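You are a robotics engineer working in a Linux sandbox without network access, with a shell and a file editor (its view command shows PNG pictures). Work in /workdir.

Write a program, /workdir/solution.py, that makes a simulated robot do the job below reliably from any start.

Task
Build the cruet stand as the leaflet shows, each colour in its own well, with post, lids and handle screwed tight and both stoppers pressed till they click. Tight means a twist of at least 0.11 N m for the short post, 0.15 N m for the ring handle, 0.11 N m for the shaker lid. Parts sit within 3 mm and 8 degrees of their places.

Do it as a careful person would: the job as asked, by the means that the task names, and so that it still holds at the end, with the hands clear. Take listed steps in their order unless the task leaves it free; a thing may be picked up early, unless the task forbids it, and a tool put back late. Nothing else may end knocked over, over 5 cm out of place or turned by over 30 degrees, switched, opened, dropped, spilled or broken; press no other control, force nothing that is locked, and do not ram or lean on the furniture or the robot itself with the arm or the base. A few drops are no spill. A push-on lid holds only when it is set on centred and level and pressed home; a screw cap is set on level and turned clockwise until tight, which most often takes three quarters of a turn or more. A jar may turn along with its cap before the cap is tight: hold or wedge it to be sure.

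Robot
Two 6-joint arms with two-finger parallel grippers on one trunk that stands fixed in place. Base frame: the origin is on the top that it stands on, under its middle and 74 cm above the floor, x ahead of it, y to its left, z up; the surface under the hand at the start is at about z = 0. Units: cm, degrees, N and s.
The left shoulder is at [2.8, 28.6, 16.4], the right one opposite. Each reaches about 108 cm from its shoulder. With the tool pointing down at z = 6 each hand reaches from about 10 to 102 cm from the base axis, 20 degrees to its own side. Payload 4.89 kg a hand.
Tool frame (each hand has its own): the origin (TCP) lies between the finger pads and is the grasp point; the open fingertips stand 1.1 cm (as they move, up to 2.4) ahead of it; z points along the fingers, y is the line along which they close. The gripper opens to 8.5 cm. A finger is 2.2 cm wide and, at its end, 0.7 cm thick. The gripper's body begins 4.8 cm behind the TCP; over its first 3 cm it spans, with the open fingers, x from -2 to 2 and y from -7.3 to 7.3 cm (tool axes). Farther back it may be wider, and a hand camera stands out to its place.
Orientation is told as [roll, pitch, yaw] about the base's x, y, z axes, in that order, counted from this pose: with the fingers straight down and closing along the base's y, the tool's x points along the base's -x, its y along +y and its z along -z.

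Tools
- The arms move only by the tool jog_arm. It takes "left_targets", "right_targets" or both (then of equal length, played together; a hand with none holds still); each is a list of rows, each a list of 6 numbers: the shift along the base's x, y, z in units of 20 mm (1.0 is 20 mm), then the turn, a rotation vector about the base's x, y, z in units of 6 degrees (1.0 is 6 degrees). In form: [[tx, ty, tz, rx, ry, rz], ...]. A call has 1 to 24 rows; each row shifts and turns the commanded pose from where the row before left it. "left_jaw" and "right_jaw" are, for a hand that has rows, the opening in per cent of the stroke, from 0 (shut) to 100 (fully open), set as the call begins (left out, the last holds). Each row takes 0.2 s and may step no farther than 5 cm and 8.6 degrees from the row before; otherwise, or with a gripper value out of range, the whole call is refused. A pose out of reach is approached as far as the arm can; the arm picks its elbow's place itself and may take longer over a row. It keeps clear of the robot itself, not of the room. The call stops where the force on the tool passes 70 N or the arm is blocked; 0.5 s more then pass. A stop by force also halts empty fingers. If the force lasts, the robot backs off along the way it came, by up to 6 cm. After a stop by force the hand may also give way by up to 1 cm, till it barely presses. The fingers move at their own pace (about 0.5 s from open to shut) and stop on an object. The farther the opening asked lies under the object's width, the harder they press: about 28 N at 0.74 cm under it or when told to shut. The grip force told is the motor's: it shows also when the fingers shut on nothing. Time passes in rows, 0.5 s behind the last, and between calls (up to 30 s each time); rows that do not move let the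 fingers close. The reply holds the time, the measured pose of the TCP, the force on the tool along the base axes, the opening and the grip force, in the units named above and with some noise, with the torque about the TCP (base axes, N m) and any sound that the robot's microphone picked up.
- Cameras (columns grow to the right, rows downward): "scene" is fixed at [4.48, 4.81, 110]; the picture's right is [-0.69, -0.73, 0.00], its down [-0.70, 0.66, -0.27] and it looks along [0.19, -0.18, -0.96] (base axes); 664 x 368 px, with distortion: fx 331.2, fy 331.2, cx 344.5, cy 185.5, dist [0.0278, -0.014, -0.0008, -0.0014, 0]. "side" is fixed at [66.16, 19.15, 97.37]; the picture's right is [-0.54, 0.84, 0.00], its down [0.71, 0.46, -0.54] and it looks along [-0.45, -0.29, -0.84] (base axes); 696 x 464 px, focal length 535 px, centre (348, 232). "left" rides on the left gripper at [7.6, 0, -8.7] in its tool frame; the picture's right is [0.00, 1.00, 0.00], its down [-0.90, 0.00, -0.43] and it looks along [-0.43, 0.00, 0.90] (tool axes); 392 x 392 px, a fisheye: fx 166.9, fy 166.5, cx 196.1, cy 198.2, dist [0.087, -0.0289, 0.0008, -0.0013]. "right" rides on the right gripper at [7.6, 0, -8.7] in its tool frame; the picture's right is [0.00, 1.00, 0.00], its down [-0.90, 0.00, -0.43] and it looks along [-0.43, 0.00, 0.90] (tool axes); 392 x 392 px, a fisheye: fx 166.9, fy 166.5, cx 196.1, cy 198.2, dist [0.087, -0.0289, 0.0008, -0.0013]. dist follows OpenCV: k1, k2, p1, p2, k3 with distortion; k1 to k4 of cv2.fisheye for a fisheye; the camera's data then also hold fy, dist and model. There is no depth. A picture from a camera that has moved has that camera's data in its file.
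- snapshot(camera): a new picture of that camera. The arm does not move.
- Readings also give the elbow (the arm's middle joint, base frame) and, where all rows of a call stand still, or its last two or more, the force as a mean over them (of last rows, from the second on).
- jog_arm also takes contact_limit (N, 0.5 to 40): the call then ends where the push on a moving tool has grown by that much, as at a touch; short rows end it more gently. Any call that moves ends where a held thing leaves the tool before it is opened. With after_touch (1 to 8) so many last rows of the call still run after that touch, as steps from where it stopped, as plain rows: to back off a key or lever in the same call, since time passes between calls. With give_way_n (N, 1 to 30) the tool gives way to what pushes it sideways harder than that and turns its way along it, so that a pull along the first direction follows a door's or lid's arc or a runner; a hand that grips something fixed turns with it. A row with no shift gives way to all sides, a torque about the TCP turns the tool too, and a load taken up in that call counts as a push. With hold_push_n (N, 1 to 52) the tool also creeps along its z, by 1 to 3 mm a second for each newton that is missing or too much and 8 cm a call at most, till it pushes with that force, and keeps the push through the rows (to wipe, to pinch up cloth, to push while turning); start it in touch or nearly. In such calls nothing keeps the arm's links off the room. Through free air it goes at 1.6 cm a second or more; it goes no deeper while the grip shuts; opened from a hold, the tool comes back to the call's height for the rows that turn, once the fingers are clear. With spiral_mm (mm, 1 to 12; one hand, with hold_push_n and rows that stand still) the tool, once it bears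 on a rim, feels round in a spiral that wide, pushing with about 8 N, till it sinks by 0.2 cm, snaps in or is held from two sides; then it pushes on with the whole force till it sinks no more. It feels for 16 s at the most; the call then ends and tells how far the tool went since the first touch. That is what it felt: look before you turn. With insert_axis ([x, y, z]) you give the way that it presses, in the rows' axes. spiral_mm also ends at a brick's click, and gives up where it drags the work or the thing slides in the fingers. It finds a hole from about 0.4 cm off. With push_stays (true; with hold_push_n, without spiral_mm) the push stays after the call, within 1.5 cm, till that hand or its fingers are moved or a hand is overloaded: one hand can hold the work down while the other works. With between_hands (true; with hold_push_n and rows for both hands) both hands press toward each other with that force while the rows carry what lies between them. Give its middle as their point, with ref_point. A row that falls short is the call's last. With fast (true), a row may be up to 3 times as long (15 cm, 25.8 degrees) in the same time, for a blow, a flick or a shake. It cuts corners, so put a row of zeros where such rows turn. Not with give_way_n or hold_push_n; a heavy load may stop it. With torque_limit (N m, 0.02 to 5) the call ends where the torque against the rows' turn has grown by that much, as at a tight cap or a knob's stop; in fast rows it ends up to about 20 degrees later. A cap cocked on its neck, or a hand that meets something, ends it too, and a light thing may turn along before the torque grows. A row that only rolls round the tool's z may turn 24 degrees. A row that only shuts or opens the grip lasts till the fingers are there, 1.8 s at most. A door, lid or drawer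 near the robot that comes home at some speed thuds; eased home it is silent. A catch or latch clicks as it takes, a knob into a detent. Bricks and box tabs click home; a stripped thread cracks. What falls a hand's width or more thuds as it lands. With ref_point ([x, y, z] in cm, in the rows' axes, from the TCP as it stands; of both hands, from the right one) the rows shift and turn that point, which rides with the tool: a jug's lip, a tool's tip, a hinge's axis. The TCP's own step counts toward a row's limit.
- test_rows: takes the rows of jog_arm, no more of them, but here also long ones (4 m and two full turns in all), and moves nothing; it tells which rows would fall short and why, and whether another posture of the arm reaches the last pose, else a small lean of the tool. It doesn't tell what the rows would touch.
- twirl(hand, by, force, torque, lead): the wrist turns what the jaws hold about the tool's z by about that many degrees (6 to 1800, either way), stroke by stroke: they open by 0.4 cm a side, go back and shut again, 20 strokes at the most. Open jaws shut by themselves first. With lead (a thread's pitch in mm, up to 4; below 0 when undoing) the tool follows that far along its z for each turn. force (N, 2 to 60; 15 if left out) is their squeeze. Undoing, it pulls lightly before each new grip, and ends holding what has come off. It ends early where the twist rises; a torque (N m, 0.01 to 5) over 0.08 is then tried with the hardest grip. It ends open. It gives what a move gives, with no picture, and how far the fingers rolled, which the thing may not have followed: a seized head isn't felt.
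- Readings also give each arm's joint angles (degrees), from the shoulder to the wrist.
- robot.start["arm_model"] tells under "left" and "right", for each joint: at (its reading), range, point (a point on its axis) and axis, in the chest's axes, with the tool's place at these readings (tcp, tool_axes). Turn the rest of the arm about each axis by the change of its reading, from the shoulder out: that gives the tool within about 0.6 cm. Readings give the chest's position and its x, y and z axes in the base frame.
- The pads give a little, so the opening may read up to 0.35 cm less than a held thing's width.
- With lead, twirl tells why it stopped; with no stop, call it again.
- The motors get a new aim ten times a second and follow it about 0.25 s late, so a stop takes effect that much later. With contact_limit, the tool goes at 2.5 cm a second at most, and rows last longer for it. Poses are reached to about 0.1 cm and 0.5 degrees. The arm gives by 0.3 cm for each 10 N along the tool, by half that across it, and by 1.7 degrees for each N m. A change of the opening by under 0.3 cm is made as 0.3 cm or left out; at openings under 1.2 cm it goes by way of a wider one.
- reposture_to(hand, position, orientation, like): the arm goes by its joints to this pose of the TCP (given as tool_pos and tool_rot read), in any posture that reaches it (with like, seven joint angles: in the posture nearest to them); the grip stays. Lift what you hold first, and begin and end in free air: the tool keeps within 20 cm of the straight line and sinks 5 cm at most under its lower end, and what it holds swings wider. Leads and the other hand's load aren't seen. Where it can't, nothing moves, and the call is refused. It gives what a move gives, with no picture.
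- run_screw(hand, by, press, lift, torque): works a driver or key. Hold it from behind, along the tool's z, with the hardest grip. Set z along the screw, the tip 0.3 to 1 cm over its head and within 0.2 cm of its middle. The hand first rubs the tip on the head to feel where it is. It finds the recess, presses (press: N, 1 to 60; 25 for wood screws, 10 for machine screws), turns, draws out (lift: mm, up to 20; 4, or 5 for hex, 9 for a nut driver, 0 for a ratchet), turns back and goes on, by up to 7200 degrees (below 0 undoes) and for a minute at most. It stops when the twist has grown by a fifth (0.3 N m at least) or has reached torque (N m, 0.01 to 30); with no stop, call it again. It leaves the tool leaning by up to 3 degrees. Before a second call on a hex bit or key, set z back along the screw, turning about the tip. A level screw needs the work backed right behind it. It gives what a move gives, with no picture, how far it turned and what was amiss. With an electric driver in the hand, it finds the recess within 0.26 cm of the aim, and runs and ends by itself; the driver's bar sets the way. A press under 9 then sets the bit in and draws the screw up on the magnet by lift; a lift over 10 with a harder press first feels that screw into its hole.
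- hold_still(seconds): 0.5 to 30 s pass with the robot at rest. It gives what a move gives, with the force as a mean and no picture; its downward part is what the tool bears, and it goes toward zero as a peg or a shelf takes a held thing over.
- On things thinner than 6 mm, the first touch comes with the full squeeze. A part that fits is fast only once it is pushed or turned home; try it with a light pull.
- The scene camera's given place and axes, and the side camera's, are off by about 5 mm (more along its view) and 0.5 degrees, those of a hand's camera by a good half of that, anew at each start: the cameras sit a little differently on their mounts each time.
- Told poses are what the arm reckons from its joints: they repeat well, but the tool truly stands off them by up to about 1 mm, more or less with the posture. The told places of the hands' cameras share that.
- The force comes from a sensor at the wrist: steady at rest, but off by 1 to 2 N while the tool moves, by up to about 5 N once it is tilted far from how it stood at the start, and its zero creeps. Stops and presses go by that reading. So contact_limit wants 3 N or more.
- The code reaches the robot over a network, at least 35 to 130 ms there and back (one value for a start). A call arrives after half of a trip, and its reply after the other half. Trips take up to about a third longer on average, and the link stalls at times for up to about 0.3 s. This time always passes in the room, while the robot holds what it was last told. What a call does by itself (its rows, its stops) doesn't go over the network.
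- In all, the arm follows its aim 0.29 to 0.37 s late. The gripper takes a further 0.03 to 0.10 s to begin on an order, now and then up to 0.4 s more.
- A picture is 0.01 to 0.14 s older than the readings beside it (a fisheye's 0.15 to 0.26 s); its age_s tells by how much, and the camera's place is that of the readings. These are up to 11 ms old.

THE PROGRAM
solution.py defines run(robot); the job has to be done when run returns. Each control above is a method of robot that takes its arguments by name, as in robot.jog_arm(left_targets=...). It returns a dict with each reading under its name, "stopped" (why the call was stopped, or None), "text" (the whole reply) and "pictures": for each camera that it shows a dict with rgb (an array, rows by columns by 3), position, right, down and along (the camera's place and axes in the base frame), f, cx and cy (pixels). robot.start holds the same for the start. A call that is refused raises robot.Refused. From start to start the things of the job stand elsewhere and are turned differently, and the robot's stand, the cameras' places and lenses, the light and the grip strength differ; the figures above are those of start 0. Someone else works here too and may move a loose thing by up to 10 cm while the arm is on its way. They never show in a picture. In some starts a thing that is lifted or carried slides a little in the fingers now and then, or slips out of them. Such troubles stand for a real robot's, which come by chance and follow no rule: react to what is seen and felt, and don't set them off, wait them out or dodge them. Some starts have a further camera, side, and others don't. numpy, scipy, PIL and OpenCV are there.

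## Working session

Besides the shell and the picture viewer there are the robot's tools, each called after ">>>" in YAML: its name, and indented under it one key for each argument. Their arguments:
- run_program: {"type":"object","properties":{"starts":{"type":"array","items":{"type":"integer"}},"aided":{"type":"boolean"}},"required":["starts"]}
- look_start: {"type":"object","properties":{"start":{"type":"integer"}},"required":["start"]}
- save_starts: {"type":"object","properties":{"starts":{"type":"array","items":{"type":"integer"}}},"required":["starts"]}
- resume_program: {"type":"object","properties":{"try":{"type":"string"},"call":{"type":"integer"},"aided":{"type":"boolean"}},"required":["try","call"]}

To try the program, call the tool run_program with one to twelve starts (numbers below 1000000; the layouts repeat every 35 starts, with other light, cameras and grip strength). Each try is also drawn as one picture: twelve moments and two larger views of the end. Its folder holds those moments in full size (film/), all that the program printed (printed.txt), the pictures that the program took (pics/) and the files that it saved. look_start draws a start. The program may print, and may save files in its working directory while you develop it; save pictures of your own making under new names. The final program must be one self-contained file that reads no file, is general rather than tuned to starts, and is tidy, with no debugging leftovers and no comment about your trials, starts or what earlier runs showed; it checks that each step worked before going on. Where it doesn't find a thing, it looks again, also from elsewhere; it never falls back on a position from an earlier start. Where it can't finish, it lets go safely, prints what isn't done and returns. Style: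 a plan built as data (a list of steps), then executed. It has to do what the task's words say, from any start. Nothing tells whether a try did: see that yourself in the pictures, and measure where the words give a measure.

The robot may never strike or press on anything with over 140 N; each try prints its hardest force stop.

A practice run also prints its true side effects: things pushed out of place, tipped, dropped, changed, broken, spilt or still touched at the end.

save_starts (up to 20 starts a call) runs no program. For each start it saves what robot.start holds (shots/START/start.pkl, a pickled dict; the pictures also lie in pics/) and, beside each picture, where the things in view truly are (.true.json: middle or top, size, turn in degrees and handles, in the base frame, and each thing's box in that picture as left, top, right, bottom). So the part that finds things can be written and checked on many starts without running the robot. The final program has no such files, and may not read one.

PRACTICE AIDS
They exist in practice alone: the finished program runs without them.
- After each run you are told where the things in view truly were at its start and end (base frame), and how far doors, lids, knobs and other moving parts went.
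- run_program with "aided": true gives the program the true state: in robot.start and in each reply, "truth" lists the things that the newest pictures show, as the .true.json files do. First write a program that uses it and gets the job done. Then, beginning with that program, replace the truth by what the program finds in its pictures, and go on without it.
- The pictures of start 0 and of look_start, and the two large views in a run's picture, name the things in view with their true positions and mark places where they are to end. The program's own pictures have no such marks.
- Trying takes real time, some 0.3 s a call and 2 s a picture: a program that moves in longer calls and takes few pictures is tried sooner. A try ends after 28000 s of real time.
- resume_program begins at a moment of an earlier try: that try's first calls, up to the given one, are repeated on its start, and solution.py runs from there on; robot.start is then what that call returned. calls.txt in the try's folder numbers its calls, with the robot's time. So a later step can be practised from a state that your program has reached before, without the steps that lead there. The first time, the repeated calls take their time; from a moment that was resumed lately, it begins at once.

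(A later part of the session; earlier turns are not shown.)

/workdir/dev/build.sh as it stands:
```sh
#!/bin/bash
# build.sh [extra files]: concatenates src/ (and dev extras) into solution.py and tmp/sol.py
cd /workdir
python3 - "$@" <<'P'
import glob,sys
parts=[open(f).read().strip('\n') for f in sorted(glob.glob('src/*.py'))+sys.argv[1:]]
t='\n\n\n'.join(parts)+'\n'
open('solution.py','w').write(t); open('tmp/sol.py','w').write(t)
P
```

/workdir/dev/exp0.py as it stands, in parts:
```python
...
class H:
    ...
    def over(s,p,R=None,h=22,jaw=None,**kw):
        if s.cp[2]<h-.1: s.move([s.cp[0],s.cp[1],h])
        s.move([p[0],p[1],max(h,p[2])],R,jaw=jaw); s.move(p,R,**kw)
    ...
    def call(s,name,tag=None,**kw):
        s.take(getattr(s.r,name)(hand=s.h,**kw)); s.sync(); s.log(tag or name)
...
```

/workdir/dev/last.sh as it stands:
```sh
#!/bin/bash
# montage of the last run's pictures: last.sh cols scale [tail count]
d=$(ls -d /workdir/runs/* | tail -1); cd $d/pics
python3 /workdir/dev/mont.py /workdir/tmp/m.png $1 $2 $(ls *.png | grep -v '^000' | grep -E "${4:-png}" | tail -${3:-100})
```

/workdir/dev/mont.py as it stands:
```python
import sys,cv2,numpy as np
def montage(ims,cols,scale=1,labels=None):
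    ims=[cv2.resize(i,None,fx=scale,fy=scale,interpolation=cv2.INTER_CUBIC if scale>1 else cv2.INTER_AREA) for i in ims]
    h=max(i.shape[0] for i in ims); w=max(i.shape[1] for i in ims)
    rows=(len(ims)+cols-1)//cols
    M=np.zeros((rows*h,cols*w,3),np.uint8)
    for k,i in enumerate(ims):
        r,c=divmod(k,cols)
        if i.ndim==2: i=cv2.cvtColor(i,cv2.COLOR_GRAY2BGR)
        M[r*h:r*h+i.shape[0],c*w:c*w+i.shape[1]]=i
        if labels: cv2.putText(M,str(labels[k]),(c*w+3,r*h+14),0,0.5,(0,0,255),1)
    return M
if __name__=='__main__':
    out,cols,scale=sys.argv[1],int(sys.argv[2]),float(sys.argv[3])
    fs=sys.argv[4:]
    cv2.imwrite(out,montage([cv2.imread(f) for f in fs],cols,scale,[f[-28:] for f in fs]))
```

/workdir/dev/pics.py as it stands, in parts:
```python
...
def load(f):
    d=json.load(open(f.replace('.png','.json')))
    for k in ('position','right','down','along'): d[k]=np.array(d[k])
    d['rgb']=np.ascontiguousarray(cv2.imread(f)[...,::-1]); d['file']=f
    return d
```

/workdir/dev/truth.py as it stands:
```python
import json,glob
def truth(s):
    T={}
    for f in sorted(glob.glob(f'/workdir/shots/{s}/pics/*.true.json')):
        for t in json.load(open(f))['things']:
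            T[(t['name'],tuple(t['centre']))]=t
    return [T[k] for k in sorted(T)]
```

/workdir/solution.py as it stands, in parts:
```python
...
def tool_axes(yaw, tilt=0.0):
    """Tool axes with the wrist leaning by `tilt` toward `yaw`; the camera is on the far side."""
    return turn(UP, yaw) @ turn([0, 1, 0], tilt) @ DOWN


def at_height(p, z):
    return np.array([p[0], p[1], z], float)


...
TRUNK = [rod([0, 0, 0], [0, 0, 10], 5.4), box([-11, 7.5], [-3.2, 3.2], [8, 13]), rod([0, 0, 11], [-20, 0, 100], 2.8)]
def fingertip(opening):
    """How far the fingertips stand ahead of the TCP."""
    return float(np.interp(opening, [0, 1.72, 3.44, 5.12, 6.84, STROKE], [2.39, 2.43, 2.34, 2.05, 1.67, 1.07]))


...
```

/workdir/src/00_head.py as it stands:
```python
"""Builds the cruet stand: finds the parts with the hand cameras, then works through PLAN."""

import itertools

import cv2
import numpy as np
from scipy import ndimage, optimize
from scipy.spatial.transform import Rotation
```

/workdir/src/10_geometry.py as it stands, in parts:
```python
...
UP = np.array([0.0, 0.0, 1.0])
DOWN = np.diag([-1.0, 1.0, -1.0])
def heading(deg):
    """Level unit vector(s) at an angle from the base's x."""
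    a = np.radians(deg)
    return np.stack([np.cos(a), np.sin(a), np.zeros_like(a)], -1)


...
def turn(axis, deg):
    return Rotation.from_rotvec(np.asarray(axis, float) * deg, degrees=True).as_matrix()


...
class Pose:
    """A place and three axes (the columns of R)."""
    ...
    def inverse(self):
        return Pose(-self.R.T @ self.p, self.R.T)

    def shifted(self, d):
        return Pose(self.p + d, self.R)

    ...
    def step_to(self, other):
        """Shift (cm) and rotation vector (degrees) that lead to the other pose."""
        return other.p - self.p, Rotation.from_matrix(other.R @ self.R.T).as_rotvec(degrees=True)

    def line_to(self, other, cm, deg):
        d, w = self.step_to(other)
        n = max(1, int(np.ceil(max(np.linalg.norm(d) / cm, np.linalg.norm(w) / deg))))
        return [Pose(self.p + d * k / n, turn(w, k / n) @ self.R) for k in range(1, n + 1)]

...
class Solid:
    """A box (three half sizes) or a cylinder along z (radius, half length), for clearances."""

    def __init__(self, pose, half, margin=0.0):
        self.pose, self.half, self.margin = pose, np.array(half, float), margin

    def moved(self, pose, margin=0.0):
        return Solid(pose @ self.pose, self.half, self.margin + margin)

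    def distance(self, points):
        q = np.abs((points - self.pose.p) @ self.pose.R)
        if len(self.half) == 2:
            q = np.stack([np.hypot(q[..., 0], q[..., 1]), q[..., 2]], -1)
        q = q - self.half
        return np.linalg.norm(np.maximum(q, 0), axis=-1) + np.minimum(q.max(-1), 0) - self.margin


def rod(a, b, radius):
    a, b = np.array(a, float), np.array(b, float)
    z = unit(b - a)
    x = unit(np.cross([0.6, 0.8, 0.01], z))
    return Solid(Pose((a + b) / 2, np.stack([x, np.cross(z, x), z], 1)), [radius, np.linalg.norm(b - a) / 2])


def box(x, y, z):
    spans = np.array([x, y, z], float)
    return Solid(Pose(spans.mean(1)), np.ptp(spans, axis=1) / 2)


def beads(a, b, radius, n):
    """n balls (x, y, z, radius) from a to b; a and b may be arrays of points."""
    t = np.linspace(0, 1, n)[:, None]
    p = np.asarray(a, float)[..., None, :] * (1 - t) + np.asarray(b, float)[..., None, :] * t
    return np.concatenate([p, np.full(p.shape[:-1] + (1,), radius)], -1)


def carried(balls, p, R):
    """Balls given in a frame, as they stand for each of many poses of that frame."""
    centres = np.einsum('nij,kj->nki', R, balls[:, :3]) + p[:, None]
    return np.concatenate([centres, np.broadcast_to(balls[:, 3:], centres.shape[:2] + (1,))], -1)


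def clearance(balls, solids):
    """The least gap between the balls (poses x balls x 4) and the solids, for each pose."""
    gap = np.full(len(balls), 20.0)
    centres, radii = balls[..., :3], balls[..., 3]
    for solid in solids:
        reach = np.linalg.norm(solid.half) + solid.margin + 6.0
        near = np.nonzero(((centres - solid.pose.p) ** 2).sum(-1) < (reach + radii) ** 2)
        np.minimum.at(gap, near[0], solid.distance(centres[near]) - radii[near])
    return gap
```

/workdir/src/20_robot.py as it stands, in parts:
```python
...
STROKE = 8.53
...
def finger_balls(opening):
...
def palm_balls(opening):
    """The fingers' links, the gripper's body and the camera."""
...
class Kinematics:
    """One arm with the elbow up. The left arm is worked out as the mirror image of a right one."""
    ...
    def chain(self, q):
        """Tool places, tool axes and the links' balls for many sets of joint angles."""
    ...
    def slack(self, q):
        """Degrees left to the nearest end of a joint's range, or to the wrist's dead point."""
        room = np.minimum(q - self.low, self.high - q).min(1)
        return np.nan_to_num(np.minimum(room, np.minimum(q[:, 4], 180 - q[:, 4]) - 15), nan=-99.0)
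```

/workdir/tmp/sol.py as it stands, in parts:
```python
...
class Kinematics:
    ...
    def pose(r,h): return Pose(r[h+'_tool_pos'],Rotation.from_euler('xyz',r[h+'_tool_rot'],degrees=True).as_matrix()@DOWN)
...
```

```bash
cd /workdir; cat > src/30_parts.py <<'E'
# ----------------------------------------------------------------------------- the parts

def drum(radius, low, high):
    return Solid(Pose([0, 0, (low + high) / 2]), [radius, (high - low) / 2])


def slab(length, width, low, high):
    return box([-length / 2, length / 2], [-width / 2, width / 2], [low, high])


@dataclass
class Kind:
    """A part's shape in its own frame: z up as it is fitted, the origin under its middle."""
    solids: list
    width: float = 0.0      # between the pads, gripped from above
    tips: float = 0.0       # where the fingertips are then
    lying: tuple = None     # on its side: height of the axis, width, top end of the place to grip


RING_HEIGHT, RING_RADIUS = 12.0, 2.15
FOOT = Kind([slab(17.6, 12.4, 0, 2.0), drum(0.3, 2.0, 3.2)])
BLOCK = Kind([slab(16.0, 5.6, 0, 2.4)])
LEAFLET = Kind([Solid(Pose([7.7, 0, 12.9], turn([0, 1, 0], 30)), [0.6, 21.5, 15.6]),
                box([4, 21], [-21.5, 21.5], [0, 6]), box([12, 21], [-21.5, 21.5], [0, 20])])
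PLATE = Kind([slab(17.6, 12.4, 0, 0.3), drum(1.0, 0.3, 1.8)], 2.0, 0.55)
POST = Kind([drum(0.9, 0, 2.6), drum(0.3, 2.6, 5.4)], 1.75, 0.6, (0.87, 1.75, 2.55))
CUP = Kind([drum(1.4, 0, 6.2)], 2.8, 4.4, (1.4, 2.8, 4.8))
SHAKER = Kind([drum(1.7, 0, 6.0), drum(1.3, 6.0, 7.0)], 3.4, 4.5, (1.7, 3.4, 5.0))
CRUET = Kind([drum(2.5, 0, 7.6), drum(1.9, 7.6, 9.0), drum(1.25, 9.0, 11.8)], 5.0, 5.6, (2.5, 5.0, 6.2))
LID = Kind([drum(1.64, 0, 1.7)], 3.28, 0.3)
STOPPER = Kind([drum(0.68, 0, 1.3), drum(1.25, 1.3, 3.3)], 2.5, 1.55, (1.25, 2.5, 3.2))
HANDLE = Kind([drum(0.68, 0, 2.0), drum(0.3, 2.0, RING_HEIGHT - RING_RADIUS),
               rod([0, -0.3, RING_HEIGHT], [0, 0.3, RING_HEIGHT], RING_RADIUS)], 0.55, 10.1, (0.5, 0.55, 7.0))

KINDS = {'foot': FOOT, 'block': BLOCK, 'leaflet': LEAFLET, 'plate': PLATE, 'post': POST, 'cup': CUP,
         'pepper': SHAKER, 'salt': SHAKER, 'vinegar': CRUET, 'oil': CRUET, 'handle': HANDLE,
         'lid 1': LID, 'lid 2': LID, 'stopper 1': STOPPER, 'stopper 2': STOPPER}
WELLS = {'cup': (0.0, 4.0), 'pepper': (3.15, -3.5), 'salt': (-3.15, -3.5), 'vinegar': (5.2, 2.2), 'oil': (-5.2, 2.2)}
FOOT_TOP, WELL_FLOOR, PLATE_SEAT, PLATE_TOP, STUD_TOP = 2.0, 1.2, 4.6, 4.9, 7.4


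def on_side(place, yaw):
    """The pose of a part that lies with its top toward `yaw`, its own y pointing up."""
    z = heading(yaw)
    return Pose(place, np.stack([np.cross(UP, z), UP, z], 1))


class Thing:
    def __init__(self, name):
        self.name, self.kind = name, KINDS[name]
        self.pose = None        # in the base frame; None while it is unknown or in a hand
        self.fitted = False

    @property
    def upright(self):
        return self.pose.R[2, 2] > 0.7

    def solids(self):
        return [] if self.pose is None else [s.moved(self.pose) for s in self.kind.solids]

    def balls(self):
        """Balls that cover the part, in its own frame."""
        balls = []
        for s in self.kind.solids:
            if len(s.half) == 2:
                r, h = s.half
                reach = max(h - r / 2, 0)
                balls.append(beads(s.pose(-UP * reach), s.pose(UP * reach), r * 1.1, 1 + int(2 * reach / max(r, 1))))
            else:
                for y in (-1, 0, 1):
                    balls.append(beads(s.pose(s.half * [-1, y, 0]), s.pose(s.half * [1, y, 0]), 1.0, 7))
        return np.concatenate(balls)
E
cat > src/50_arm.py <<'E'
# ----------------------------------------------------------------------------- moving an arm

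CRUISE = 13.5           # hands and loads travel above the tallest loose part
STILL = (np.zeros(3), np.zeros(3))
PARKED = [np.array([psi, -25, 85, 60, 90, 0.0]) for psi in (-35, -70, 0)]


class Trouble(Exception):
    """Something did not work; the step may be tried again."""


def ball_gap(a, b):
    d = np.linalg.norm(a[..., :, None, :3] - b[..., None, :, :3], axis=-1)
    return (d - a[..., :, None, 3] - b[..., None, :, 3]).min((-1, -2))


class Arm:
    def __init__(self, cell, side):
        start = cell.robot.start
        self.cell, self.side, self.other = cell, side, None
        self.kin = Kinematics(start['arm_model'][side], np.array(start['chest position']))
        self.load = None        # the thing in the fingers
        self.hold = None        # its pose in the tool frame
        self.read(start)

    def read(self, reply):
        def value(key):
            return np.array(reply[f'{self.side}_{key}'])

        self.pose = Pose(value('tool_pos'), Rotation.from_euler('xyz', value('tool_rot'), degrees=True).as_matrix() @ DOWN)
        self.q = np.delete(value('joint angles'), 2)
        self.width, self.force, self.torque = float(value('width')), value('wrist_force'), value('wrist_torque')

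    @property
    def load_pose(self):
        return self.pose @ self.hold

    def tool_for(self, load_pose):
        return load_pose @ self.hold.inverse()

    # -- plain moves

    def rows(self, steps):
        return {f'{self.side}_targets': [[*map(float, d / 2), *map(float, w / 6)] for d, w in steps]}

    def jog(self, steps, opening=None, **options):
        """Plays (shift, turn) steps. True if a limit among the options ended them."""
        if opening is not None:
            options[f'{self.side}_jaw'] = float(np.clip(100 * opening / STROKE, 0, 100))
        for first in range(0, len(steps), 24):
            reply = self.cell.call('jog_arm', **self.rows(steps[first:first + 24]), **options)
            why = reply['stopped'] or ''
            if 'as much as was asked' in why:
                return True
            if why or 'out of reach' in reply['text']:
                raise Trouble(f'the {self.side} arm stopped: {why or "out of reach"}')
        return False

    def steps(self, poses):
        return [a.step_to(b) for a, b in zip([self.pose] + poses, poses)]

    def go(self, goal, pace=3.0, rest=0, **options):
        return self.jog(self.steps(self.pose.line_to(goal, pace, 7.0)) + [STILL] * rest, **options)

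    def shift(self, d, pace=3.0, rest=0, **options):
        return self.go(self.pose.shifted(d), pace, rest, **options)

    def touch(self, depth, force=4.0, pace=0.2):
        return self.shift(-UP * depth, pace, contact_limit=force)

    def roll(self, deg, pace=22.0, sink=0.0, **options):
        """Turns about the tool's z (clockwise from above), sinking along it meanwhile."""
        n, z = int(np.ceil(abs(deg) / pace)), self.pose.R[:, 2]
        return self.jog([(z * sink / n, z * deg / n)] * n, **options)

    def grip(self, opening):
        self.jog([STILL] * 2, opening)

    def rest(self):
        self.jog([STILL] * 2)

    def settle(self, goal, tolerance=0.04):
        """Goes to a pose and takes out what the joints' friction leaves over."""
        self.go(goal, rest=2)
        for _ in range(4):
            d, w = self.pose.step_to(goal)
            lever = self.load_pose.p - self.pose.p if self.load else self.pose.R[:, 2] * 2
            if np.linalg.norm((d + np.cross(np.radians(w), lever))[:2]) < tolerance and abs(d[2]) < 0.15:
                break
            self.jog([(d, w), STILL, STILL])

    # -- looking ahead

    def outline(self, q):
        p, R, links = self.kin.chain(np.atleast_2d(q))
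        return np.concatenate([links, carried(palm_balls(STROKE / 2), p, R)], 1)

    def room(self, q, opening, beside=None, spare=(), cruising=False):
        """For each set of joint angles, the least free gap in cm; below 0 the posture is not safe.

        `beside` is the other arm's posture. The fingers may touch the things in `spare`.
        """
        room = (self.kin.slack(q) - 3) / 4
        ok = room > -0.5
        if not ok.any():
            return room
        p, R, links = self.kin.chain(q[ok])
        fingers, palm = carried(finger_balls(opening), p, R), carried(palm_balls(opening), p, R)
        solids, other = self.cell.solids(), self.other.outline(self.other.q if beside is None else beside)
        if cruising and self.load:
            balls = self.load.balls()
            balls[:, :3] = self.hold(balls[:, :3])
            palm = np.concatenate([palm, carried(balls, p, R)], 1)
        outer = np.concatenate([links[:, 28:], palm], 1)
        gaps = [room[ok], clearance(fingers, self.cell.solids(spare)) - 0.1, clearance(palm, solids) - 0.4,
                clearance(links, solids) - 0.8, (outer[..., 2] - outer[..., 3]).min(1) - 0.4,
                clearance(outer, self.cell.pedestals) - 2.0, clearance(links[:, 15:28], self.cell.pedestals) - 2.0,
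                ball_gap(np.concatenate([links[:, 11:], palm], 1), other) - 2.5,
                ball_gap(outer, links[:, :11]) - 1.8, ball_gap(palm, links[:, 15:23]) - 1.0]
        if cruising:
            hand = np.concatenate([fingers, palm], 1)
            gaps += [(hand[..., 2] - hand[..., 3]).min(1) - CRUISE + 1.0, clearance(hand, solids) - 1.2]
        room[ok] = np.min(gaps, 0)
        return room

    def joints(self, poses):
        return self.kin.joints(np.array([x.p for x in poses]), np.array([x.R for x in poses]))

    def rate(self, ways, opening, **options):
        """The least room along each of several equally long lists of poses, and their joint angles."""
        q = self.joints([pose for way in ways for pose in way])
        room = self.room(q, opening, **options).reshape(len(ways), -1).min(1)
        q = q.reshape(len(ways), -1, 6)
        room[np.abs(np.diff(q, axis=1)).max((1, 2), initial=0) > 100] = -99
        return room, q

    def lifted(self, pose, floor, opening):
        """The pose, raised if need be till hand and load are above `floor`."""
        balls = [(pose, finger_balls(opening)), (pose, palm_balls(opening))]
        if self.load:
            balls.append((pose @ self.hold, self.load.balls()))
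        lowest = min((frame(b[:, :3])[:, 2] - b[:, 3]).min() for frame, b in balls)
        return pose.shifted(UP * max(0.0, floor - lowest))

    def route(self, goal, opening, then=()):
        """Legs of joint angles to the goal: up, across and down. None if no safe way is found."""
        here = self.room(self.q[None], self.width, spare=self.cell.things.values())[0]
        for extra in (0, 4, 10, 18, 28):
            a, b = (self.lifted(x, CRUISE + extra, opening) for x in (self.pose, goal))
            up, down = self.joints([self.pose] + self.pose.line_to(a, 2, 5)), self.joints([b] + b.line_to(goal, 2, 5))
            ends = np.concatenate([up, down])
            if self.room(ends, min(opening, self.width), spare=self.cell.things.values()).min() < min(here, 0) - 0.3:
                continue
            middle = (up[-1] + down[0]) / 2
            for via in (middle, np.r_[middle[0], PARKED[0][1:5], middle[5]], np.r_[middle[0], 5, 70, 75, 90, middle[5]]):
                n = 2 + int(np.abs([up[-1] - via, down[0] - via]).max() / 2)
                across = np.concatenate([np.linspace(up[-1], via, n), np.linspace(via, down[0], n)[1:]])
                if self.room(across, opening, cruising=True).min() >= min(here, 0) - 0.1:
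                    legs = [up, across, down]
                    if self.accepted(legs, then):
                        return legs
        return None

    def poses(self, q):
        return [Pose(p, R) for p, R in zip(*self.kin.chain(q)[:2])]

    def accepted(self, legs, then):
        """Asks the controller whether it would follow the legs and then the given poses."""
        up, across, down = legs
        picks = np.unique(np.linspace(0, len(across) - 1, 20 - len(then)).round().astype(int))
        poses = self.poses(np.concatenate([across[picks], down[-1:]])) + list(then)
        try:
            return 'short' not in self.cell.robot.test_rows(**self.rows(self.steps(poses)))['text']
        except self.cell.robot.Refused:
            return False

    def follow(self, legs, opening=None, rest=1):
        """Drives along legs of joint angles, easing in and out of each."""
        poses = []
        for q in legs:
            fine = self.poses(q)
            cost = [max(np.linalg.norm(d) / 4.4, np.linalg.norm(w) / 7.6)
                    for d, w in (a.step_to(b) for a, b in zip(fine, fine[1:]))]
            along = np.concatenate([[0], np.cumsum(cost)])
            if along[-1] > 0.01:
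                n = int(np.ceil(along[-1] + 1.2))
                pace = np.minimum(1.0, 0.4 + 0.6 * np.minimum(np.arange(n), np.arange(n)[::-1]))
                marks = np.cumsum(pace) / pace.sum() * along[-1]
                poses += self.poses(np.stack([np.interp(marks, along, joint) for joint in q.T], 1))
        self.jog(self.steps(poses) + [STILL] * rest, opening)

    def travel(self, goal, opening=None, then=()):
        """Goes to the goal by a safe way; False, with nothing moved, if there is none."""
        legs = self.route(goal, self.width if opening is None else opening, then)
        if legs is None:
            return False
        self.follow(legs, opening)
        return True

    def park(self, posture):
        if np.abs(self.q - posture)[:5].max() > 3 and not self.travel(self.poses(posture[None])[0]):
            raise Trouble(f'the {self.side} arm finds no way out')
E
python3 - <<'E'
t=open('/workdir/src/10_geometry.py').read()
old=t[t.index('def clearance('):]
new='''def clearance(balls, solids):
    """The least gap between the balls (poses x balls x 4) and the solids, for each pose."""
    gap = np.full(len(balls), 10.0)
    centres, radii = balls[..., :3], balls[..., 3]
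    low, high = centres.min((0, 1)), centres.max((0, 1))
    for solid in solids:
        if np.linalg.norm(solid.pose.p - np.clip(solid.pose.p, low, high)) < np.linalg.norm(solid.half) + radii.max() + 5:
            gap = np.minimum(gap, (solid.distance(centres) - radii).min(1))
    return gap
'''
t=t.replace(old,new)
t=t.replace('''    def __init__(self, pose, half, margin=0.0):
        self.pose, self.half, self.margin = pose, np.array(half, float), margin

    def moved(self, pose, margin=0.0):
        return Solid(pose @ self.pose, self.half, self.margin + margin)
''','''    def __init__(self, pose, half):
        self.pose, self.half = pose, np.array(half, float)

    def moved(self, pose):
        return Solid(pose @ self.pose, self.half)
''').replace(" + np.minimum(q.max(-1), 0) - self.margin"," + np.minimum(q.max(-1), 0)")
open('/workdir/src/10_geometry.py','w').write(t)
t=open('/workdir/src/00_head.py').read().replace("import itertools\n","import itertools\nfrom dataclasses import dataclass\n")
open('/workdir/src/00_head.py','w').write(t)
E
python3 - <<'E'
import sys,pickle; sys.path[:0]=['/workdir/dev']
from truth import truth
for s in range(35):
    for t in truth(s):
        if t['name']=='leaflet' and s<6: print(s,t['centre'],t['size'],t['yaw'])
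        if t['tilt']>20 and t['name'] not in('short post','ring handle','cruet stopper'): print(s,t)
        if t['name']=='ring handle' and s<8: print(s,t['centre'],t['yaw'],t['tilt'])
E
```

```text
0 [64.4, -3.1, 13.3] [42.0, 19.3, 26.5] -87.0
0 [34.3, 7.9, 0.6] 60.0 92
1 [68.9, -0.5, 13.3] [42.0, 19.3, 26.5] -90.0
1 {'name': 'oil cruet', 'centre': [19.4, -20.9, 2.5], 'size': [5.0, 5.0, 11.8], 'yaw': -62.0, 'tilt': 90, 'foot_top_z': [-1.0, 5.9], 'box': [402, 181, 453, 209]}
1 [14.1, 16.7, 0.6] 8.0 92
2 [70.8, -0.7, 13.3] [42.0, 19.3, 26.5] -92.0
2 [51.4, 6.1, 0.6] 173.0 92
3 [68.8, 7.1, 13.3] [42.0, 19.3, 26.5] -90.0
3 [44.1, 40.1, 0.6] 122.0 92
4 [69.0, -4.9, 13.3] [42.0, 19.3, 26.5] -89.0
4 [49.8, -7.1, 0.6] -40.0 92
5 [69.5, -8.0, 13.3] [42.0, 19.3, 26.5] -87.0
5 [63.9, 34.6, 0.6] -40.0 92
6 {'name': 'oil cruet', 'centre': [-5.0, -19.5, 2.5], 'size': [5.0, 5.0, 11.8], 'yaw': 43.0, 'tilt': 90, 'foot_top_z': [-0.5, 5.4], 'box': [492, 237, 523, 284]}
6 [3.3, 21.4, 0.6] 105.0 92
7 [27.6, 22.4, 0.6] 139.0 92
10 {'name': 'oil cruet', 'centre': [22.3, -30.8, 2.5], 'size': [5.0, 5.0, 11.8], 'yaw': -97.0, 'tilt': 90, 'foot_top_z': [-0.5, 5.4], 'box': [311, 389, 398, 430]}
22 {'name': 'oil cruet', 'centre': [38.3, -19.2, 2.5], 'size': [5.0, 5.0, 11.8], 'yaw': 96.0, 'tilt': 90, 'foot_top_z': [-0.5, 5.4], 'box': [440, 288, 524, 332]}
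22 {'name': 'salt shaker', 'centre': [40.2, -10.3, 1.7], 'size': [3.4, 3.4, 7.0], 'yaw': -47.0, 'tilt': 90, 'foot_top_z': [-0.7, 4.0], 'box': [449, 266, 483, 295]}
```

```bash
cd /workdir; python3 - <<'E'
import sys,pickle; sys.path[:0]=['/workdir/dev']
from truth import truth
import numpy as np
for s in range(35):
    T=truth(s); n=len(T)
    for t in T:
        for b in ((6,42),(6,-42),(0,0)):
            d=np.array(t['centre'][:2])-b; r=np.hypot(*d)
            if r<(25 if 'cruet' in t['name'][3:] and b[1] else 15 if b[1] else 14): print(s,n,t['name'],t['centre'],b,round(r,1),round(np.degrees(np.arctan2(d[1],d[0]))))
        if t['centre'][0]<3: print('   far back',s,t['name'],t['centre'])
    if n!=15: print(s,'count',n)
E
```

```text
0 15 oil cruet [26.3, -52.3, 5.9] (6, -42) 22.8 -27
1 15 oil cruet [19.4, -20.9, 2.5] (6, -42) 25.0 58
1 15 shaker lid [19.5, -40.3, 0.9] (6, -42) 13.6 7
2 15 oil cruet [22.4, -30.4, 5.9] (6, -42) 20.1 35
4 15 oil cruet [17.3, -47.1, 5.9] (6, -42) 12.4 -24
4 15 vinegar cruet [23.1, 32.5, 5.9] (6, 42) 19.6 -29
5 15 vinegar cruet [26.9, 34.5, 5.9] (6, 42) 22.2 -20
   far back 6 oil cruet [-5.0, -19.5, 2.5]
6 15 salt shaker [-4.3, -10.0, 3.5] (0, 0) 10.9 -113
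   far back 6 salt shaker [-4.3, -10.0, 3.5]
6 15 shaker lid [6.1, 11.9, 0.9] (0, 0) 13.4 63
6 15 shaker lid [19.4, -40.8, 0.9] (6, -42) 13.5 5
7 15 vinegar cruet [29.5, 41.2, 5.9] (6, 42) 23.5 -2
8 15 shaker lid [18.3, -35.7, 0.9] (6, -42) 13.8 27
8 15 vinegar cruet [13.6, 25.1, 5.9] (6, 42) 18.5 -66
9 15 shaker lid [10.8, -28.2, 0.9] (6, -42) 14.6 71
9 15 vinegar cruet [27.4, 30.7, 5.9] (6, 42) 24.2 -28
10 15 oil cruet [22.3, -30.8, 2.5] (6, -42) 19.8 34
10 15 vinegar cruet [26.2, 36.2, 5.9] (6, 42) 21.0 -16
11 15 shaker lid [20.7, -41.7, 0.9] (6, -42) 14.7 1
14 15 oil cruet [21.9, -24.8, 5.9] (6, -42) 23.4 47
14 15 pepper shaker [12.3, -3.2, 3.5] (0, 0) 12.7 -15
15 15 vinegar cruet [11.6, 2.8, 5.9] (0, 0) 11.9 14
16 15 cruet stopper [18.1, 41.3, 1.3] (6, 42) 12.1 -3
17 15 vinegar cruet [27.6, 30.3, 5.9] (6, 42) 24.6 -28
18 15 oil cruet [27.6, -44.0, 5.9] (6, -42) 21.7 -5
20 15 oil cruet [15.9, -55.5, 5.9] (6, -42) 16.7 -54
21 15 vinegar cruet [24.8, 39.0, 5.9] (6, 42) 19.0 -9
22 16 cruet stopper [14.9, 30.4, 1.3] (6, 42) 14.6 -53
22 16 pepper shaker [5.7, 29.6, 3.5] (6, 42) 12.4 -91
22 count 16
23 15 vinegar cruet [19.9, 34.4, 5.9] (6, 42) 15.8 -29
27 15 salt shaker [18.0, -40.7, 3.5] (6, -42) 12.1 6
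29 15 vinegar cruet [28.6, 46.6, 5.9] (6, 42) 23.1 12
30 15 vinegar cruet [27.4, 47.9, 5.9] (6, 42) 22.2 15
31 15 cruet stopper [13.5, 30.3, 1.3] (6, 42) 13.9 -57
31 15 cruet stopper [19.2, 38.2, 1.3] (6, 42) 13.7 -16
31 15 oil cruet [21.8, -32.8, 5.9] (6, -42) 18.3 30
31 15 shaker lid [9.0, -28.8, 0.9] (6, -42) 13.5 77
32 15 oil cruet [18.9, -40.5, 5.9] (6, -42) 13.0 7
33 15 vinegar cruet [22.5, 40.1, 5.9] (6, 42) 16.6 -7
34 15 shaker lid [9.5, -7.9, 0.9] (0, 0) 12.4 -40
```

```bash
cd /workdir; python3 - <<'E'
t=open('/workdir/src/30_parts.py').read()
t=t.replace("""    lying: tuple = None     # on its side: height of the axis, width, top end of the place to grip
""","""    top: float = 0.0        # the upper end of what the pads may take in a slanted grip
""")
t=t.replace("2.0, 0.55)","2.0, 0.55, 1.8)").replace("0.6, (0.87, 1.75, 2.55))","0.6, 2.55)").replace("4.4, (1.4, 2.8, 4.8))","4.4, 5.2)")
t=t.replace("4.5, (1.7, 3.4, 5.0))","4.5, 5.4)").replace("5.6, (2.5, 5.0, 6.2))","5.6, 6.8)").replace("3.28, 0.3)","3.28, 0.3, 1.3)")
t=t.replace("1.55, (1.25, 2.5, 3.2))","1.55, 3.2)").replace("10.1, (0.5, 0.55, 7.0))","10.1, 7.0)")
t=t.replace('''    top: float = 0.0        # the upper end of what the pads may take in a slanted grip
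''','''    top: float = 0.0        # the upper end of what the pads may take in a slanted grip

    @property
    def axis_height(self):
        """Of the part lying on its side."""
        return max(self.width / 2, 0.5)

    def top_grip(self, yaw):
        return Pose(UP * (self.tips + fingertip(self.width)), tool_axes(yaw))

    def slanted_grip(self, yaw, slant, depth, flip):
        """The tool leans toward `yaw` by `slant`; a corner of the pads passes the axis by `depth`."""
        R = tool_axes(yaw + 180, -slant) if flip else tool_axes(yaw, slant)
        sin, cos = np.sin(np.radians(slant)), np.cos(np.radians(slant))
        z = max(self.top - depth * cos / sin, self.solids[0].half[-1] * 0 + 0.3 + 2.2 * sin)
        tip = UP * (z - 1.1 * sin) - heading(yaw) * (depth - 1.1 * cos)
        return Pose(tip - R[:, 2] * fingertip(self.width), R)
''').replace("self.solids[0].half[-1] * 0 + 0.3","0.3")
open('/workdir/src/30_parts.py','w').write(t)
E
cat > src/60_cell.py <<'E'
# ----------------------------------------------------------------------------- the robot in its room

class Cell:
    """The two arms and what is known about the things round them."""

    def __init__(self, robot):
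        self.robot = robot
        self.things = {name: Thing(name) for name in KINDS}
        self.arms = [Arm(self, 'left'), Arm(self, 'right')]
        self.arms[0].other, self.arms[1].other = self.arms[::-1]
        self.pedestals = [rod(at_height(a.kin.base, 0), a.kin.base + UP * 6, 7.0) for a in self.arms]
        self.wall = max(66.0, max(a.pose.p[0] for a in self.arms) + 9)
        self.heard = ''

    def call(self, name, **arguments):
        reply = getattr(self.robot, name)(**arguments)
        for arm in self.arms:
            arm.read(reply)
        self.heard += reply['text']
        return reply

    def solids(self, without=()):
        solids = TRUNK + [box([self.wall, self.wall + 10], [-150, 150], [0, 150])]
        if self.things['leaflet'].pose is None:
            solids.append(box([44, self.wall], [-45, 45], [0, 27]))
        return solids + [s for thing in self.things.values() if thing not in without for s in thing.solids()]

    def free_spots(self, part, radius, count=6):
        """Bare places on the table near the stand, with room for the fingers all round."""
        x, y = np.meshgrid(np.arange(18.0, 56, 2), np.arange(-36.0, 37, 2))
        spots = np.stack([x.ravel(), y.ravel(), 0 * x.ravel()], 1)
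        gap = clearance(beads(spots, spots + UP * 16, radius, 5), self.solids([part]) + self.pedestals)
        near_base = np.min([np.linalg.norm((spots - a.kin.base)[:, :2], axis=1) for a in self.arms], 0)
        cost = 12 * np.maximum(0, 6.5 - gap) + 4 * np.maximum(0, 28 - near_base)
        cost += 0.3 * np.linalg.norm(spots - self.things['foot'].pose.p, axis=1) + 0.2 * np.abs(spots[:, 1])
        chosen = []
        for i in np.argsort(cost):
            if gap[i] > 2.5 and all(np.linalg.norm(spots[i] - c) > 7 for c in chosen):
                chosen.append(spots[i])
        return chosen[:count]

    def parkings(self, arm):
        """Postures out of the way that this arm can swing to, the one it is in first."""
        def swings_to(posture):
            q = np.linspace(np.r_[arm.q[0], posture[1:]], posture, 25)
            return clearance(arm.kin.chain(q)[2][:, :6], self.solids()).min() > 0.8

        postures = [p for p in PARKED if swings_to(p)] or [np.r_[arm.q[0], PARKED[0][1:]]]
        return sorted(postures, key=lambda p: np.abs(arm.q - p)[:5].max() > 3)

    def choices(self, ways, opening, spare=(), arms=None, bonus=0.0):
        """Yields (arm, the other arm's posture, index) for the safe ones among lists of tool poses, best first."""
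        found = []
        for rank in range(len(PARKED)):
            for arm in arms or self.arms:
                for beside in self.parkings(arm.other)[rank:rank + 1]:
                    room, q = arm.rate(ways, opening, beside=beside, spare=spare)
                    score = np.minimum(room, 1.0) + bonus - 0.3 * rank - 0.002 * np.abs(q[:, :, 5]).max(1)
                    score -= 0.004 * np.abs(q[:, 0, 2] - 110) + 0.15 * (np.abs(arm.other.q - beside)[:5].max() > 3)
                    found += [(score[i], arm, beside, i) for i in np.nonzero(room > 0)[0]]
            found.sort(key=lambda c: -c[0])
            while found and (found[0][0] > 0.1 or rank == len(PARKED) - 1):
                yield found.pop(0)[1:]
E
cat > src/80_skills.py <<'E'
# ----------------------------------------------------------------------------- handling the parts

HEIGHTS = (0, 2, 5, 9, 14)
YAWS = np.arange(0.0, 360, 15)


def stack(pose, heights=HEIGHTS):
    return [pose.shifted(UP * h) for h in heights]


class Builder:
    def __init__(self, robot):
        self.cell = Cell(robot)
        self.things = self.cell.things
        self.eyes = Eyes(self.cell)

    # -- picking up and putting down

    def reach(self, arm, beside, part, grip, opening):
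        """Brings the open fingers round the part, looking on the way. False if the arm can't get there."""
        arm.other.park(beside)
        if not arm.travel(arm.lifted(part.pose @ grip, CRUISE, opening), opening, then=[part.pose @ grip]):
            return False
        balls = part.balls()
        top = (part.pose(balls[:, :3])[:, 2] + balls[:, 3]).max()
        for floor in (top + 0.8, None):
            self.eyes.check(arm, part)
            goal = part.pose @ grip
            if arm.rate([stack(goal)], opening, spare=[part])[0][0] < -0.15:
                raise Trouble(f'no room round the {part.name}')
            if floor:
                arm.go(arm.lifted(goal, floor, opening), rest=1)
        arm.go(arm.lifted(goal, top + 0.5, opening))
        if arm.go(goal, 0.5, contact_limit=5):
            raise Trouble(f'the fingers met something at the {part.name}')
        return True

    def close_on(self, arm, part, hold):
        arm.grip(0)
        if abs(arm.width - part.kind.width) > 0.4:
            arm.grip(arm.width + 1.2)
            raise Trouble(f'the fingers did not find the {part.name}')
        arm.load, arm.hold, part.pose = part, hold, None

    def let_go(self, arm, wider=1.0):
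        part, part.pose = arm.load, arm.load_pose
        arm.load = arm.hold = None
        arm.grip(part.kind.width + wider)

    def rise(self, arm):
        arm.go(arm.lifted(arm.pose, CRUISE, arm.width))

    def take_from_above(self, part, suits):
        """Grips an upright part twice, crosswise, which centres it. `suits(arm, hold)` vets the grip."""
        kind, opening = part.kind, part.kind.width + 1.3
        swings = [(yaw, quarter) for yaw in YAWS for quarter in (-90, 90)]
        ways = [stack(part.pose @ kind.top_grip(yaw + quarter))[::-1]
                + [part.pose @ kind.top_grip(yaw + quarter * k / 4) for k in (3, 2, 1)]
                + stack(part.pose @ kind.top_grip(yaw), HEIGHTS[::2]) for yaw, quarter in swings]
        for arm, beside, i in itertools.islice(self.cell.choices(ways, opening, [part]), 40):
            yaw, quarter = swings[i]
            if suits(arm, kind.top_grip(yaw).inverse()) and self.reach(arm, beside, part, kind.top_grip(yaw + quarter), opening):
                arm.grip(0)
                arm.grip(opening - 0.3)
                arm.roll(quarter)
                self.close_on(arm, part, Pose([0, 0, arm.pose.p[2]], arm.pose.R.T @ part.pose.R))
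                return arm
        return None

    def slanted_grips(self, part):
        kind = part.kind
        if part.upright:
            depth, angles = 1.3, [(yaw, slant) for yaw in YAWS for slant in (25, 45, 60)]
        else:
            depth, angles = min(kind.axis_height - 0.15, 1.3), [(90, slant) for slant in (30, 45, 60, 70, 90, 115, 135)]
        grips = [(slant, kind.slanted_grip(yaw, slant, depth, flip)) for yaw, slant in angles for flip in (False, True)]
        return grips + [(0, kind.top_grip(yaw)) for yaw in YAWS if part.upright]

    def resting_poses(self, part, upright):
        balls = part.balls()
        if upright:
            radius = (np.hypot(balls[:, 0], balls[:, 1]) + balls[:, 3]).max()
            return [Pose(spot, turn(UP, yaw)) for spot in self.cell.free_spots(part, radius) for yaw in YAWS[::2]]
        half = (balls[:, 2] + balls[:, 3]).max() / 2
        return [on_side(at_height(spot - heading(yaw) * half, part.kind.axis_height), yaw)
                for spot in self.cell.free_spots(part, half) for yaw in (90, 135, 180, 225, 270)]

    def move_aside(self, part):
        """Takes the part by any grip that fits and puts it on a free spot, upright if it can."""
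        opening = part.kind.width + 1.3
        every = self.slanted_grips(part)
        stands = part.kind is not HANDLE
        for upright in [True] * stands + [False] * (not part.upright):
            grips = [(slant, grip) for slant, grip in every if slant <= 70 or not upright]
            places = self.resting_poses(part, upright)
            best = 0 if part.upright else 50 if upright else 90
            bonus = np.array([-0.008 * abs(slant - best) for slant, _ in grips])
            ways = [stack(part.pose @ grip) for _, grip in grips]
            for arm, beside, i in itertools.islice(self.cell.choices(ways, opening, [part], bonus=bonus), 12):
                grip = grips[i][1]
                room, _ = arm.rate([stack(p @ grip, HEIGHTS[::2]) for p in places], opening, beside=beside, spare=[part])
                if room.max() > 0.1 and self.reach(arm, beside, part, grip, opening):
                    self.close_on(arm, part, grip.inverse())
                    return self.put_down(arm, places)
        raise Trouble(f'no grip fits the {part.name}')

    def carry(self, arm, places, above):
        """Carries the load to `above` cm over the best of the places; returns that place."""
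        part, opening = arm.load, arm.load.kind.width + 1.0
        self.rise(arm)
        ways = [stack(arm.tool_for(place), HEIGHTS[::2]) for place in places]
        bonus = np.array([-0.004 * np.linalg.norm(way[0].p - ways[0][0].p) for way in ways])
        for _, beside, i in itertools.islice(self.cell.choices(ways, opening, arms=[arm], bonus=bonus), 8):
            arm.other.park(beside)
            if arm.travel(arm.lifted(ways[i][0].shifted(UP * above), CRUISE, arm.width), then=ways[i][:1]):
                return places[i]
        raise Trouble(f'no way to carry the {part.name}')

    def put_down(self, arm, places):
        part = arm.load
        place = self.carry(arm, places, 2)
        self.eyes.check_spot(arm, place)
        arm.go(arm.tool_for(place).shifted(UP * 1.0), rest=1)
        if not arm.touch(1.8, force=3.5):
            raise Trouble(f'the {part.name} did not meet the table')
        self.let_go(arm, 1.3)
        part.pose = place
        arm.shift(-arm.pose.R[:, 2] * 2.5, pace=1.2)
        self.rise(arm)
        self.eyes.check(arm, part)

    def fetch(self, part, places):
        """Ends with the part hanging centred in a hand that can bring it to one of the places."""
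        def suits(arm, hold):
            ways = [stack(place @ hold.inverse(), HEIGHTS[::2]) for place in places]
            return next(self.cell.choices(ways, part.kind.width + 1.0, [part], [arm]), None) is not None

        for _ in range(4):
            arm = self.take_from_above(part, suits) if part.upright else None
            if arm:
                return arm
            self.move_aside(part)
        raise Trouble(f'could not get hold of the {part.name}')
E
cat > dev/aid.py <<'E'
TRUE_NAMES={'cruet stand foot':'foot','guard plate':'plate','oil cruet':'oil','vinegar cruet':'vinegar','salt shaker':'salt','pepper shaker':'pepper','toothpick cup':'cup','short post':'post','ring handle':'handle','shaker lid':'lid','cruet stopper':'stopper','leaflet':'leaflet','parts block':'block'}
def true_pose(t):
    n=TRUE_NAMES[t['name']]; c=np.array(t['centre']); h=t['size'][2]/2
    if n=='leaflet':
        return Pose(at_height(c-heading(t['yaw']+90)*9.65,0),turn(UP,t['yaw']+90))
    if t['tilt']>45:
        y={'stopper':t['yaw']+180,'handle':t['yaw']-90}.get(n,t['yaw']); k=KINDS.get(n) or KINDS[n+' 1']
        return on_side(at_height(c-heading(y)*h,k.axis_height),y)
    return Pose(c-UP*h,turn(UP,t['yaw']))
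def take_truth(cell,truth,first=False):
    for t in truth:
        n=TRUE_NAMES.get(t['name'])
        if n is None: continue
        P=true_pose(t)
        if n in('lid','stopper'):
            L=[cell.things[n+' 1'],cell.things[n+' 2']]
            def d(x):
                a=[a for a in cell.arms if a.load is x]
                p=a[0].load_pose if a else x.pose
                return 3.0 if p is None else np.linalg.norm(p.p-P.p)
            th=min(L,key=d)
        else: th=cell.things[n]
        th.true=t
        if not any(a.load is th for a in cell.arms): th.pose=P
class Eyes:
    def __init__(s,cell): s.cell=cell
    def look(s,cams=('side','scene')):
        for c in cams: take_truth(s.cell,s.cell.call('snapshot',camera=c)['truth'])
    def survey(s):
        s.look(('side','scene','left','right')); s.cell.wall=s.cell.things['leaflet'].pose.p[0]+22
    def check(s,arm,part): s.look([arm.side])
    def check_spot(s,arm,place): pass
def tl(part):
    t=part.true; return f"{part.name} {t['centre']} yaw {t['yaw']} tilt {t['tilt']} z {t['foot_top_z']}"
def st(arm,tag=''):
    print(tag,arm.side,arm.pose.p.round(2),'F',arm.force,'T',arm.torque,'w',arm.width,'q6',arm.q[5])
def extra(r): return [l[:150] for l in r['text'].split('\n') if not l.startswith(('left','right','chest','clock'))]
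E
cat > dev/x1.py <<'E'
def run(robot):
    import time,pickle
    robot.start['arm_model']=pickle.load(open('/workdir/shots/0/start.pkl','rb'))['arm_model'] if 'arm_model' not in robot.start else robot.start['arm_model']
    B=Builder(robot); c=B.cell; B.eyes.survey(); T=c.things
    for name,cr in (('stopper 1','vinegar'),('stopper 2','oil')):
        s=T[name]; print(tl(s)); t0=time.time()
        places=[Pose(at_height(T[cr].pose.p,12),turn(UP,y)) for y in YAWS]
        B.move_aside(s); print('aside',tl(s),time.time()-t0)
        arm=B.fetch(s,places); st(arm,'held'); print(arm.hold.p)
        place=B.carry(arm,places,3); B.eyes.look([arm.side]); print(tl(s),tl(T[cr]))
        offs=[0.35,0.25,0.15,0.0] if cr=='vinegar' else [0.0]
        for o in offs:
            g=arm.tool_for(Pose(at_height(T[cr].pose.p,13.4)+[o,0,0],place.R)); arm.go(g.shifted(UP*1)); arm.settle(g)
            r=arm.touch(2.0,pace=.15); print(o,r,arm.load_pose.p.round(2),arm.force); B.eyes.look([arm.side]); print('  ',tl(s),tl(T[cr]))
            if o: arm.shift(UP*1.5)
        if cr=='oil':
            B.let_go(arm); arm.shift(UP*4); B.eyes.look([arm.side]); print('  ',tl(s)); arm.grip(0); arm.touch(4)
        for i in range(10):
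            r=c.call('jog_arm',**arm.rows([(-UP*.2,np.zeros(3))])); print(arm.pose.p[2],arm.force[2],extra(r))
            if arm.force[2]>38 or r['stopped']: break
        if arm.load: arm.shift(UP*.03*arm.force[2]); B.let_go(arm)
        arm.shift(UP*6); B.eyes.look([arm.side]); print('  ',tl(s))
E
dev/build.sh dev/aid.py dev/x1.py; python3 -c "
import ast;ast.parse(open('/workdir/solution.py').read())"
```

```text
(no output)
```

>>> resume_program:
  try: "018_start0"
  call: 429
  aided: true

```text
start 0: the program crashed; ended at 436 s after 1 calls; force stops 0; side effects: none; picture: runs/022_start0/film.png
truly, at the start (base frame, cm): cruet stand foot middle [32.1, -7.8, 1.6], turned -88.0 degrees; guard plate middle [33.3, -38.1, 0.9], turned 91.0 degrees; oil cruet middle [26.3, -52.3, 5.9], turned -41.0 degrees; vinegar cruet middle [18.0, 11.3, 5.9], turned -11.0 degrees; salt shaker middle [43.6, -21.8, 3.5], turned 21.0 degrees; pepper shaker middle [49.0, 5.9, 3.5], turned -46.0 degrees; toothpick cup middle [11.5, -24.4, 3.1], turned -57.0 degrees; short post middle [19.1, -9.9, 0.9], turned -156.0 degrees; ring handle middle [34.3, 7.9, 0.6], turned 60.0 degrees; shaker lid middle [42.2, -6.1, 0.9], turned 79.0 degrees; shaker lid middle [42.7, 1.4, 0.9], turned -152.0 degrees; cruet stopper middle [47.8, -6.2, 1.3], turned -176.0 degrees; cruet stopper middle [18.7, 2.6, 1.3], turned 33.0 degrees; leaflet middle [64.4, -3.1, 13.3], turned -87.0 degrees; parts block middle [43.0, 18.5, 1.2], turned -90.0 degrees
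truly, at the end (base frame, cm): cruet stand foot middle [32.0, -7.8, 1.6], turned -88.0 degrees; guard plate middle [32.0, -7.8, 5.5], turned -88.0 degrees; oil cruet middle [34.0, -2.6, 7.1], turned -41.0 degrees; vinegar cruet middle [34.4, -13.0, 7.1], turned -11.0 degrees; salt shaker middle [28.3, -4.7, 4.7], turned 23.0 degrees; pepper shaker middle [28.6, -11.2, 4.7], turned -44.0 degrees; toothpick cup middle [36.0, -7.7, 4.3], turned -55.0 degrees; short post middle [32.0, -7.8, 4.7], turned -37.0 degrees; ring handle middle [34.3, 7.9, 0.6], turned 60.0 degrees; shaker lid middle [42.2, -6.1, 0.9], turned 79.0 degrees; shaker lid middle [42.7, 1.4, 0.9], turned -152.0 degrees; cruet stopper middle [47.8, -6.2, 1.3], turned -176.0 degrees; cruet stopper middle [18.7, 2.6, 1.3], turned 33.0 degrees; parts block middle [43.0, 18.5, 1.2], turned -90.0 degrees; leaflet middle [64.4, -3.1, 13.3], turned -87.0 degrees
Traceback (most recent call last):
  File "solution.py", line 797, in run
    B=Builder(robot); c=B.cell; B.eyes.survey(); T=c.things
                                ~~~~~~~~~~~~~^^
  File "solution.py", line 784, in survey
    s.look(('side','scene','left','right')); s.cell.wall=s.cell.things['leaflet'].pose.p[0]+22
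    ~~~~~~^^^^^^^^^^^^^^^^^^^^^^^^^^^^^^^^^
  File "solution.py", line 782, in look
    for c in cams: take_truth(s.cell,s.cell.call('snapshot',camera=c)['truth'])
                                     ~~~~~~~~~~~^^^^^^^^^^^^^^^^^^^^^
  File "solution.py", line 562, in call
    arm.read(reply)
    ~~~~~~~~^^^^^^^
  File "solution.py", line 370, in read
    self.pose = Pose(value('tool_pos'), Rotation.from_euler('xyz', value('tool_rot'), degrees=True).as_matrix() @ DOWN)
                     ~~~~~^^^^^^^^^^^^
  File "solution.py", line 368, in value
    return np.array(reply[f'{self.side}_{key}'])
                    ~~~~~^^^^^^^^^^^^^^^^^^^^^^
KeyError: 'left_tool_pos'
```

```bash
cd /workdir; sed -i "s/s.cell.call('snapshot',camera=c)/s.cell.robot.snapshot(camera=c)/" dev/aid.py; dev/build.sh dev/aid.py dev/x1.py; wc -l src/*
```

```text
    9 src/00_head.py
  125 src/10_geometry.py
  110 src/20_robot.py
   88 src/30_parts.py
  202 src/50_arm.py
   63 src/60_cell.py
  143 src/80_skills.py
  740 total
```

>>> resume_program:
  try: "018_start0"
  call: 429
  aided: true

```text
start 0: the program crashed; ended at 479 s after 34 calls; force stops 0; side effects: none; picture: runs/023_start0/film.png
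truly, at the start (base frame, cm): cruet stand foot middle [32.1, -7.8, 1.6], turned -88.0 degrees; guard plate middle [33.3, -38.1, 0.9], turned 91.0 degrees; oil cruet middle [26.3, -52.3, 5.9], turned -41.0 degrees; vinegar cruet middle [18.0, 11.3, 5.9], turned -11.0 degrees; salt shaker middle [43.6, -21.8, 3.5], turned 21.0 degrees; pepper shaker middle [49.0, 5.9, 3.5], turned -46.0 degrees; toothpick cup middle [11.5, -24.4, 3.1], turned -57.0 degrees; short post middle [19.1, -9.9, 0.9], turned -156.0 degrees; ring handle middle [34.3, 7.9, 0.6], turned 60.0 degrees; shaker lid middle [42.2, -6.1, 0.9], turned 79.0 degrees; shaker lid middle [42.7, 1.4, 0.9], turned -152.0 degrees; cruet stopper middle [47.8, -6.2, 1.3], turned -176.0 degrees; cruet stopper middle [18.7, 2.6, 1.3], turned 33.0 degrees; leaflet middle [64.4, -3.1, 13.3], turned -87.0 degrees; parts block middle [43.0, 18.5, 1.2], turned -90.0 degrees
truly, at the end (base frame, cm): cruet stand foot middle [32.0, -7.8, 1.6], turned -88.0 degrees; guard plate middle [32.0, -7.8, 5.5], turned -88.0 degrees; oil cruet middle [34.0, -2.6, 7.1], turned -41.0 degrees; vinegar cruet middle [34.4, -13.0, 7.1], turned -11.0 degrees; salt shaker middle [28.3, -4.7, 4.7], turned 23.0 degrees; pepper shaker middle [28.6, -11.2, 4.7], turned -44.0 degrees; toothpick cup middle [36.0, -7.7, 4.3], turned -55.0 degrees; ring handle middle [34.3, 7.9, 0.6], turned 60.0 degrees; shaker lid middle [42.2, -6.1, 0.9], turned 79.0 degrees; shaker lid middle [42.7, 1.4, 0.9], turned -152.0 degrees; cruet stopper middle [18.0, 11.9, 1.2], turned 0.0 degrees; cruet stopper middle [18.7, 2.6, 1.3], turned 33.0 degrees; parts block middle [43.0, 18.5, 1.2], turned -90.0 degrees
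stopper 1 [47.8, -6.2, 1.3] yaw -176.0 tilt 90 z [0.0, 2.5]
aside stopper 1 [18.0, 12.0, 1.2] yaw 0.0 tilt 90 z [-0.2, 2.7] 12.064192056655884
Traceback (most recent call last):
  File "solution.py", line 802, in run
    arm=B.fetch(s,places); st(arm,'held'); print(arm.hold.p)
  File "solution.py", line 751, in fetch
    self.move_aside(part)
    ~~~~~~~~~~~~~~~^^^^^^
  File "solution.py", line 712, in move_aside
    self.close_on(arm, part, grip.inverse())
    ~~~~~~~~~~~~~^^^^^^^^^^^^^^^^^^^^^^^^^^^
  File "solution.py", line 651, in close_on
    raise Trouble(f'the fingers did not find the {part.name}')
<run_path>.Trouble: the fingers did not find the stopper 1
```

```bash
cd /workdir; ls runs/023_start0/pics | grep png | tail; tail -36 runs/023_start0/calls.txt | tr '\n' ';'; dev/last.sh 3 1.1 6 'left|right'
```

```text
485_side.png
486_side.png
487_scene.png
488_left.png
489_right.png
494_right.png
496_right.png
509_right.png
514_left.png
516_left.png
428 435.0 s jog_arm;429 436.0 s snapshot;430 436.1 s snapshot;431 436.2 s snapshot;432 436.2 s snapshot;433 436.3 s snapshot;434 438.1 s test_rows;435 440.8 s jog_arm;436 440.9 s test_rows;437 444.3 s jog_arm;438 444.3 s snapshot;439 445.9 s jog_arm;440 446.0 s snapshot;441 446.8 s jog_arm;442 448.6 s jog_arm;443 449.8 s jog_arm;444 451.4 s jog_arm;445 451.6 s test_rows;446 455.0 s jog_arm;447 456.8 s jog_arm;448 458.8 s jog_arm;449 460.0 s jog_arm;450 461.2 s jog_arm;451 462.6 s jog_arm;452 462.7 s snapshot;453 463.0 s test_rows;454 468.0 s jog_arm;455 468.1 s test_rows;456 472.1 s jog_arm;457 472.1 s snapshot;458 473.8 s jog_arm;459 473.8 s snapshot;460 474.6 s jog_arm;461 476.4 s jog_arm;462 477.6 s jog_arm;463 479.1 s jog_arm;
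```

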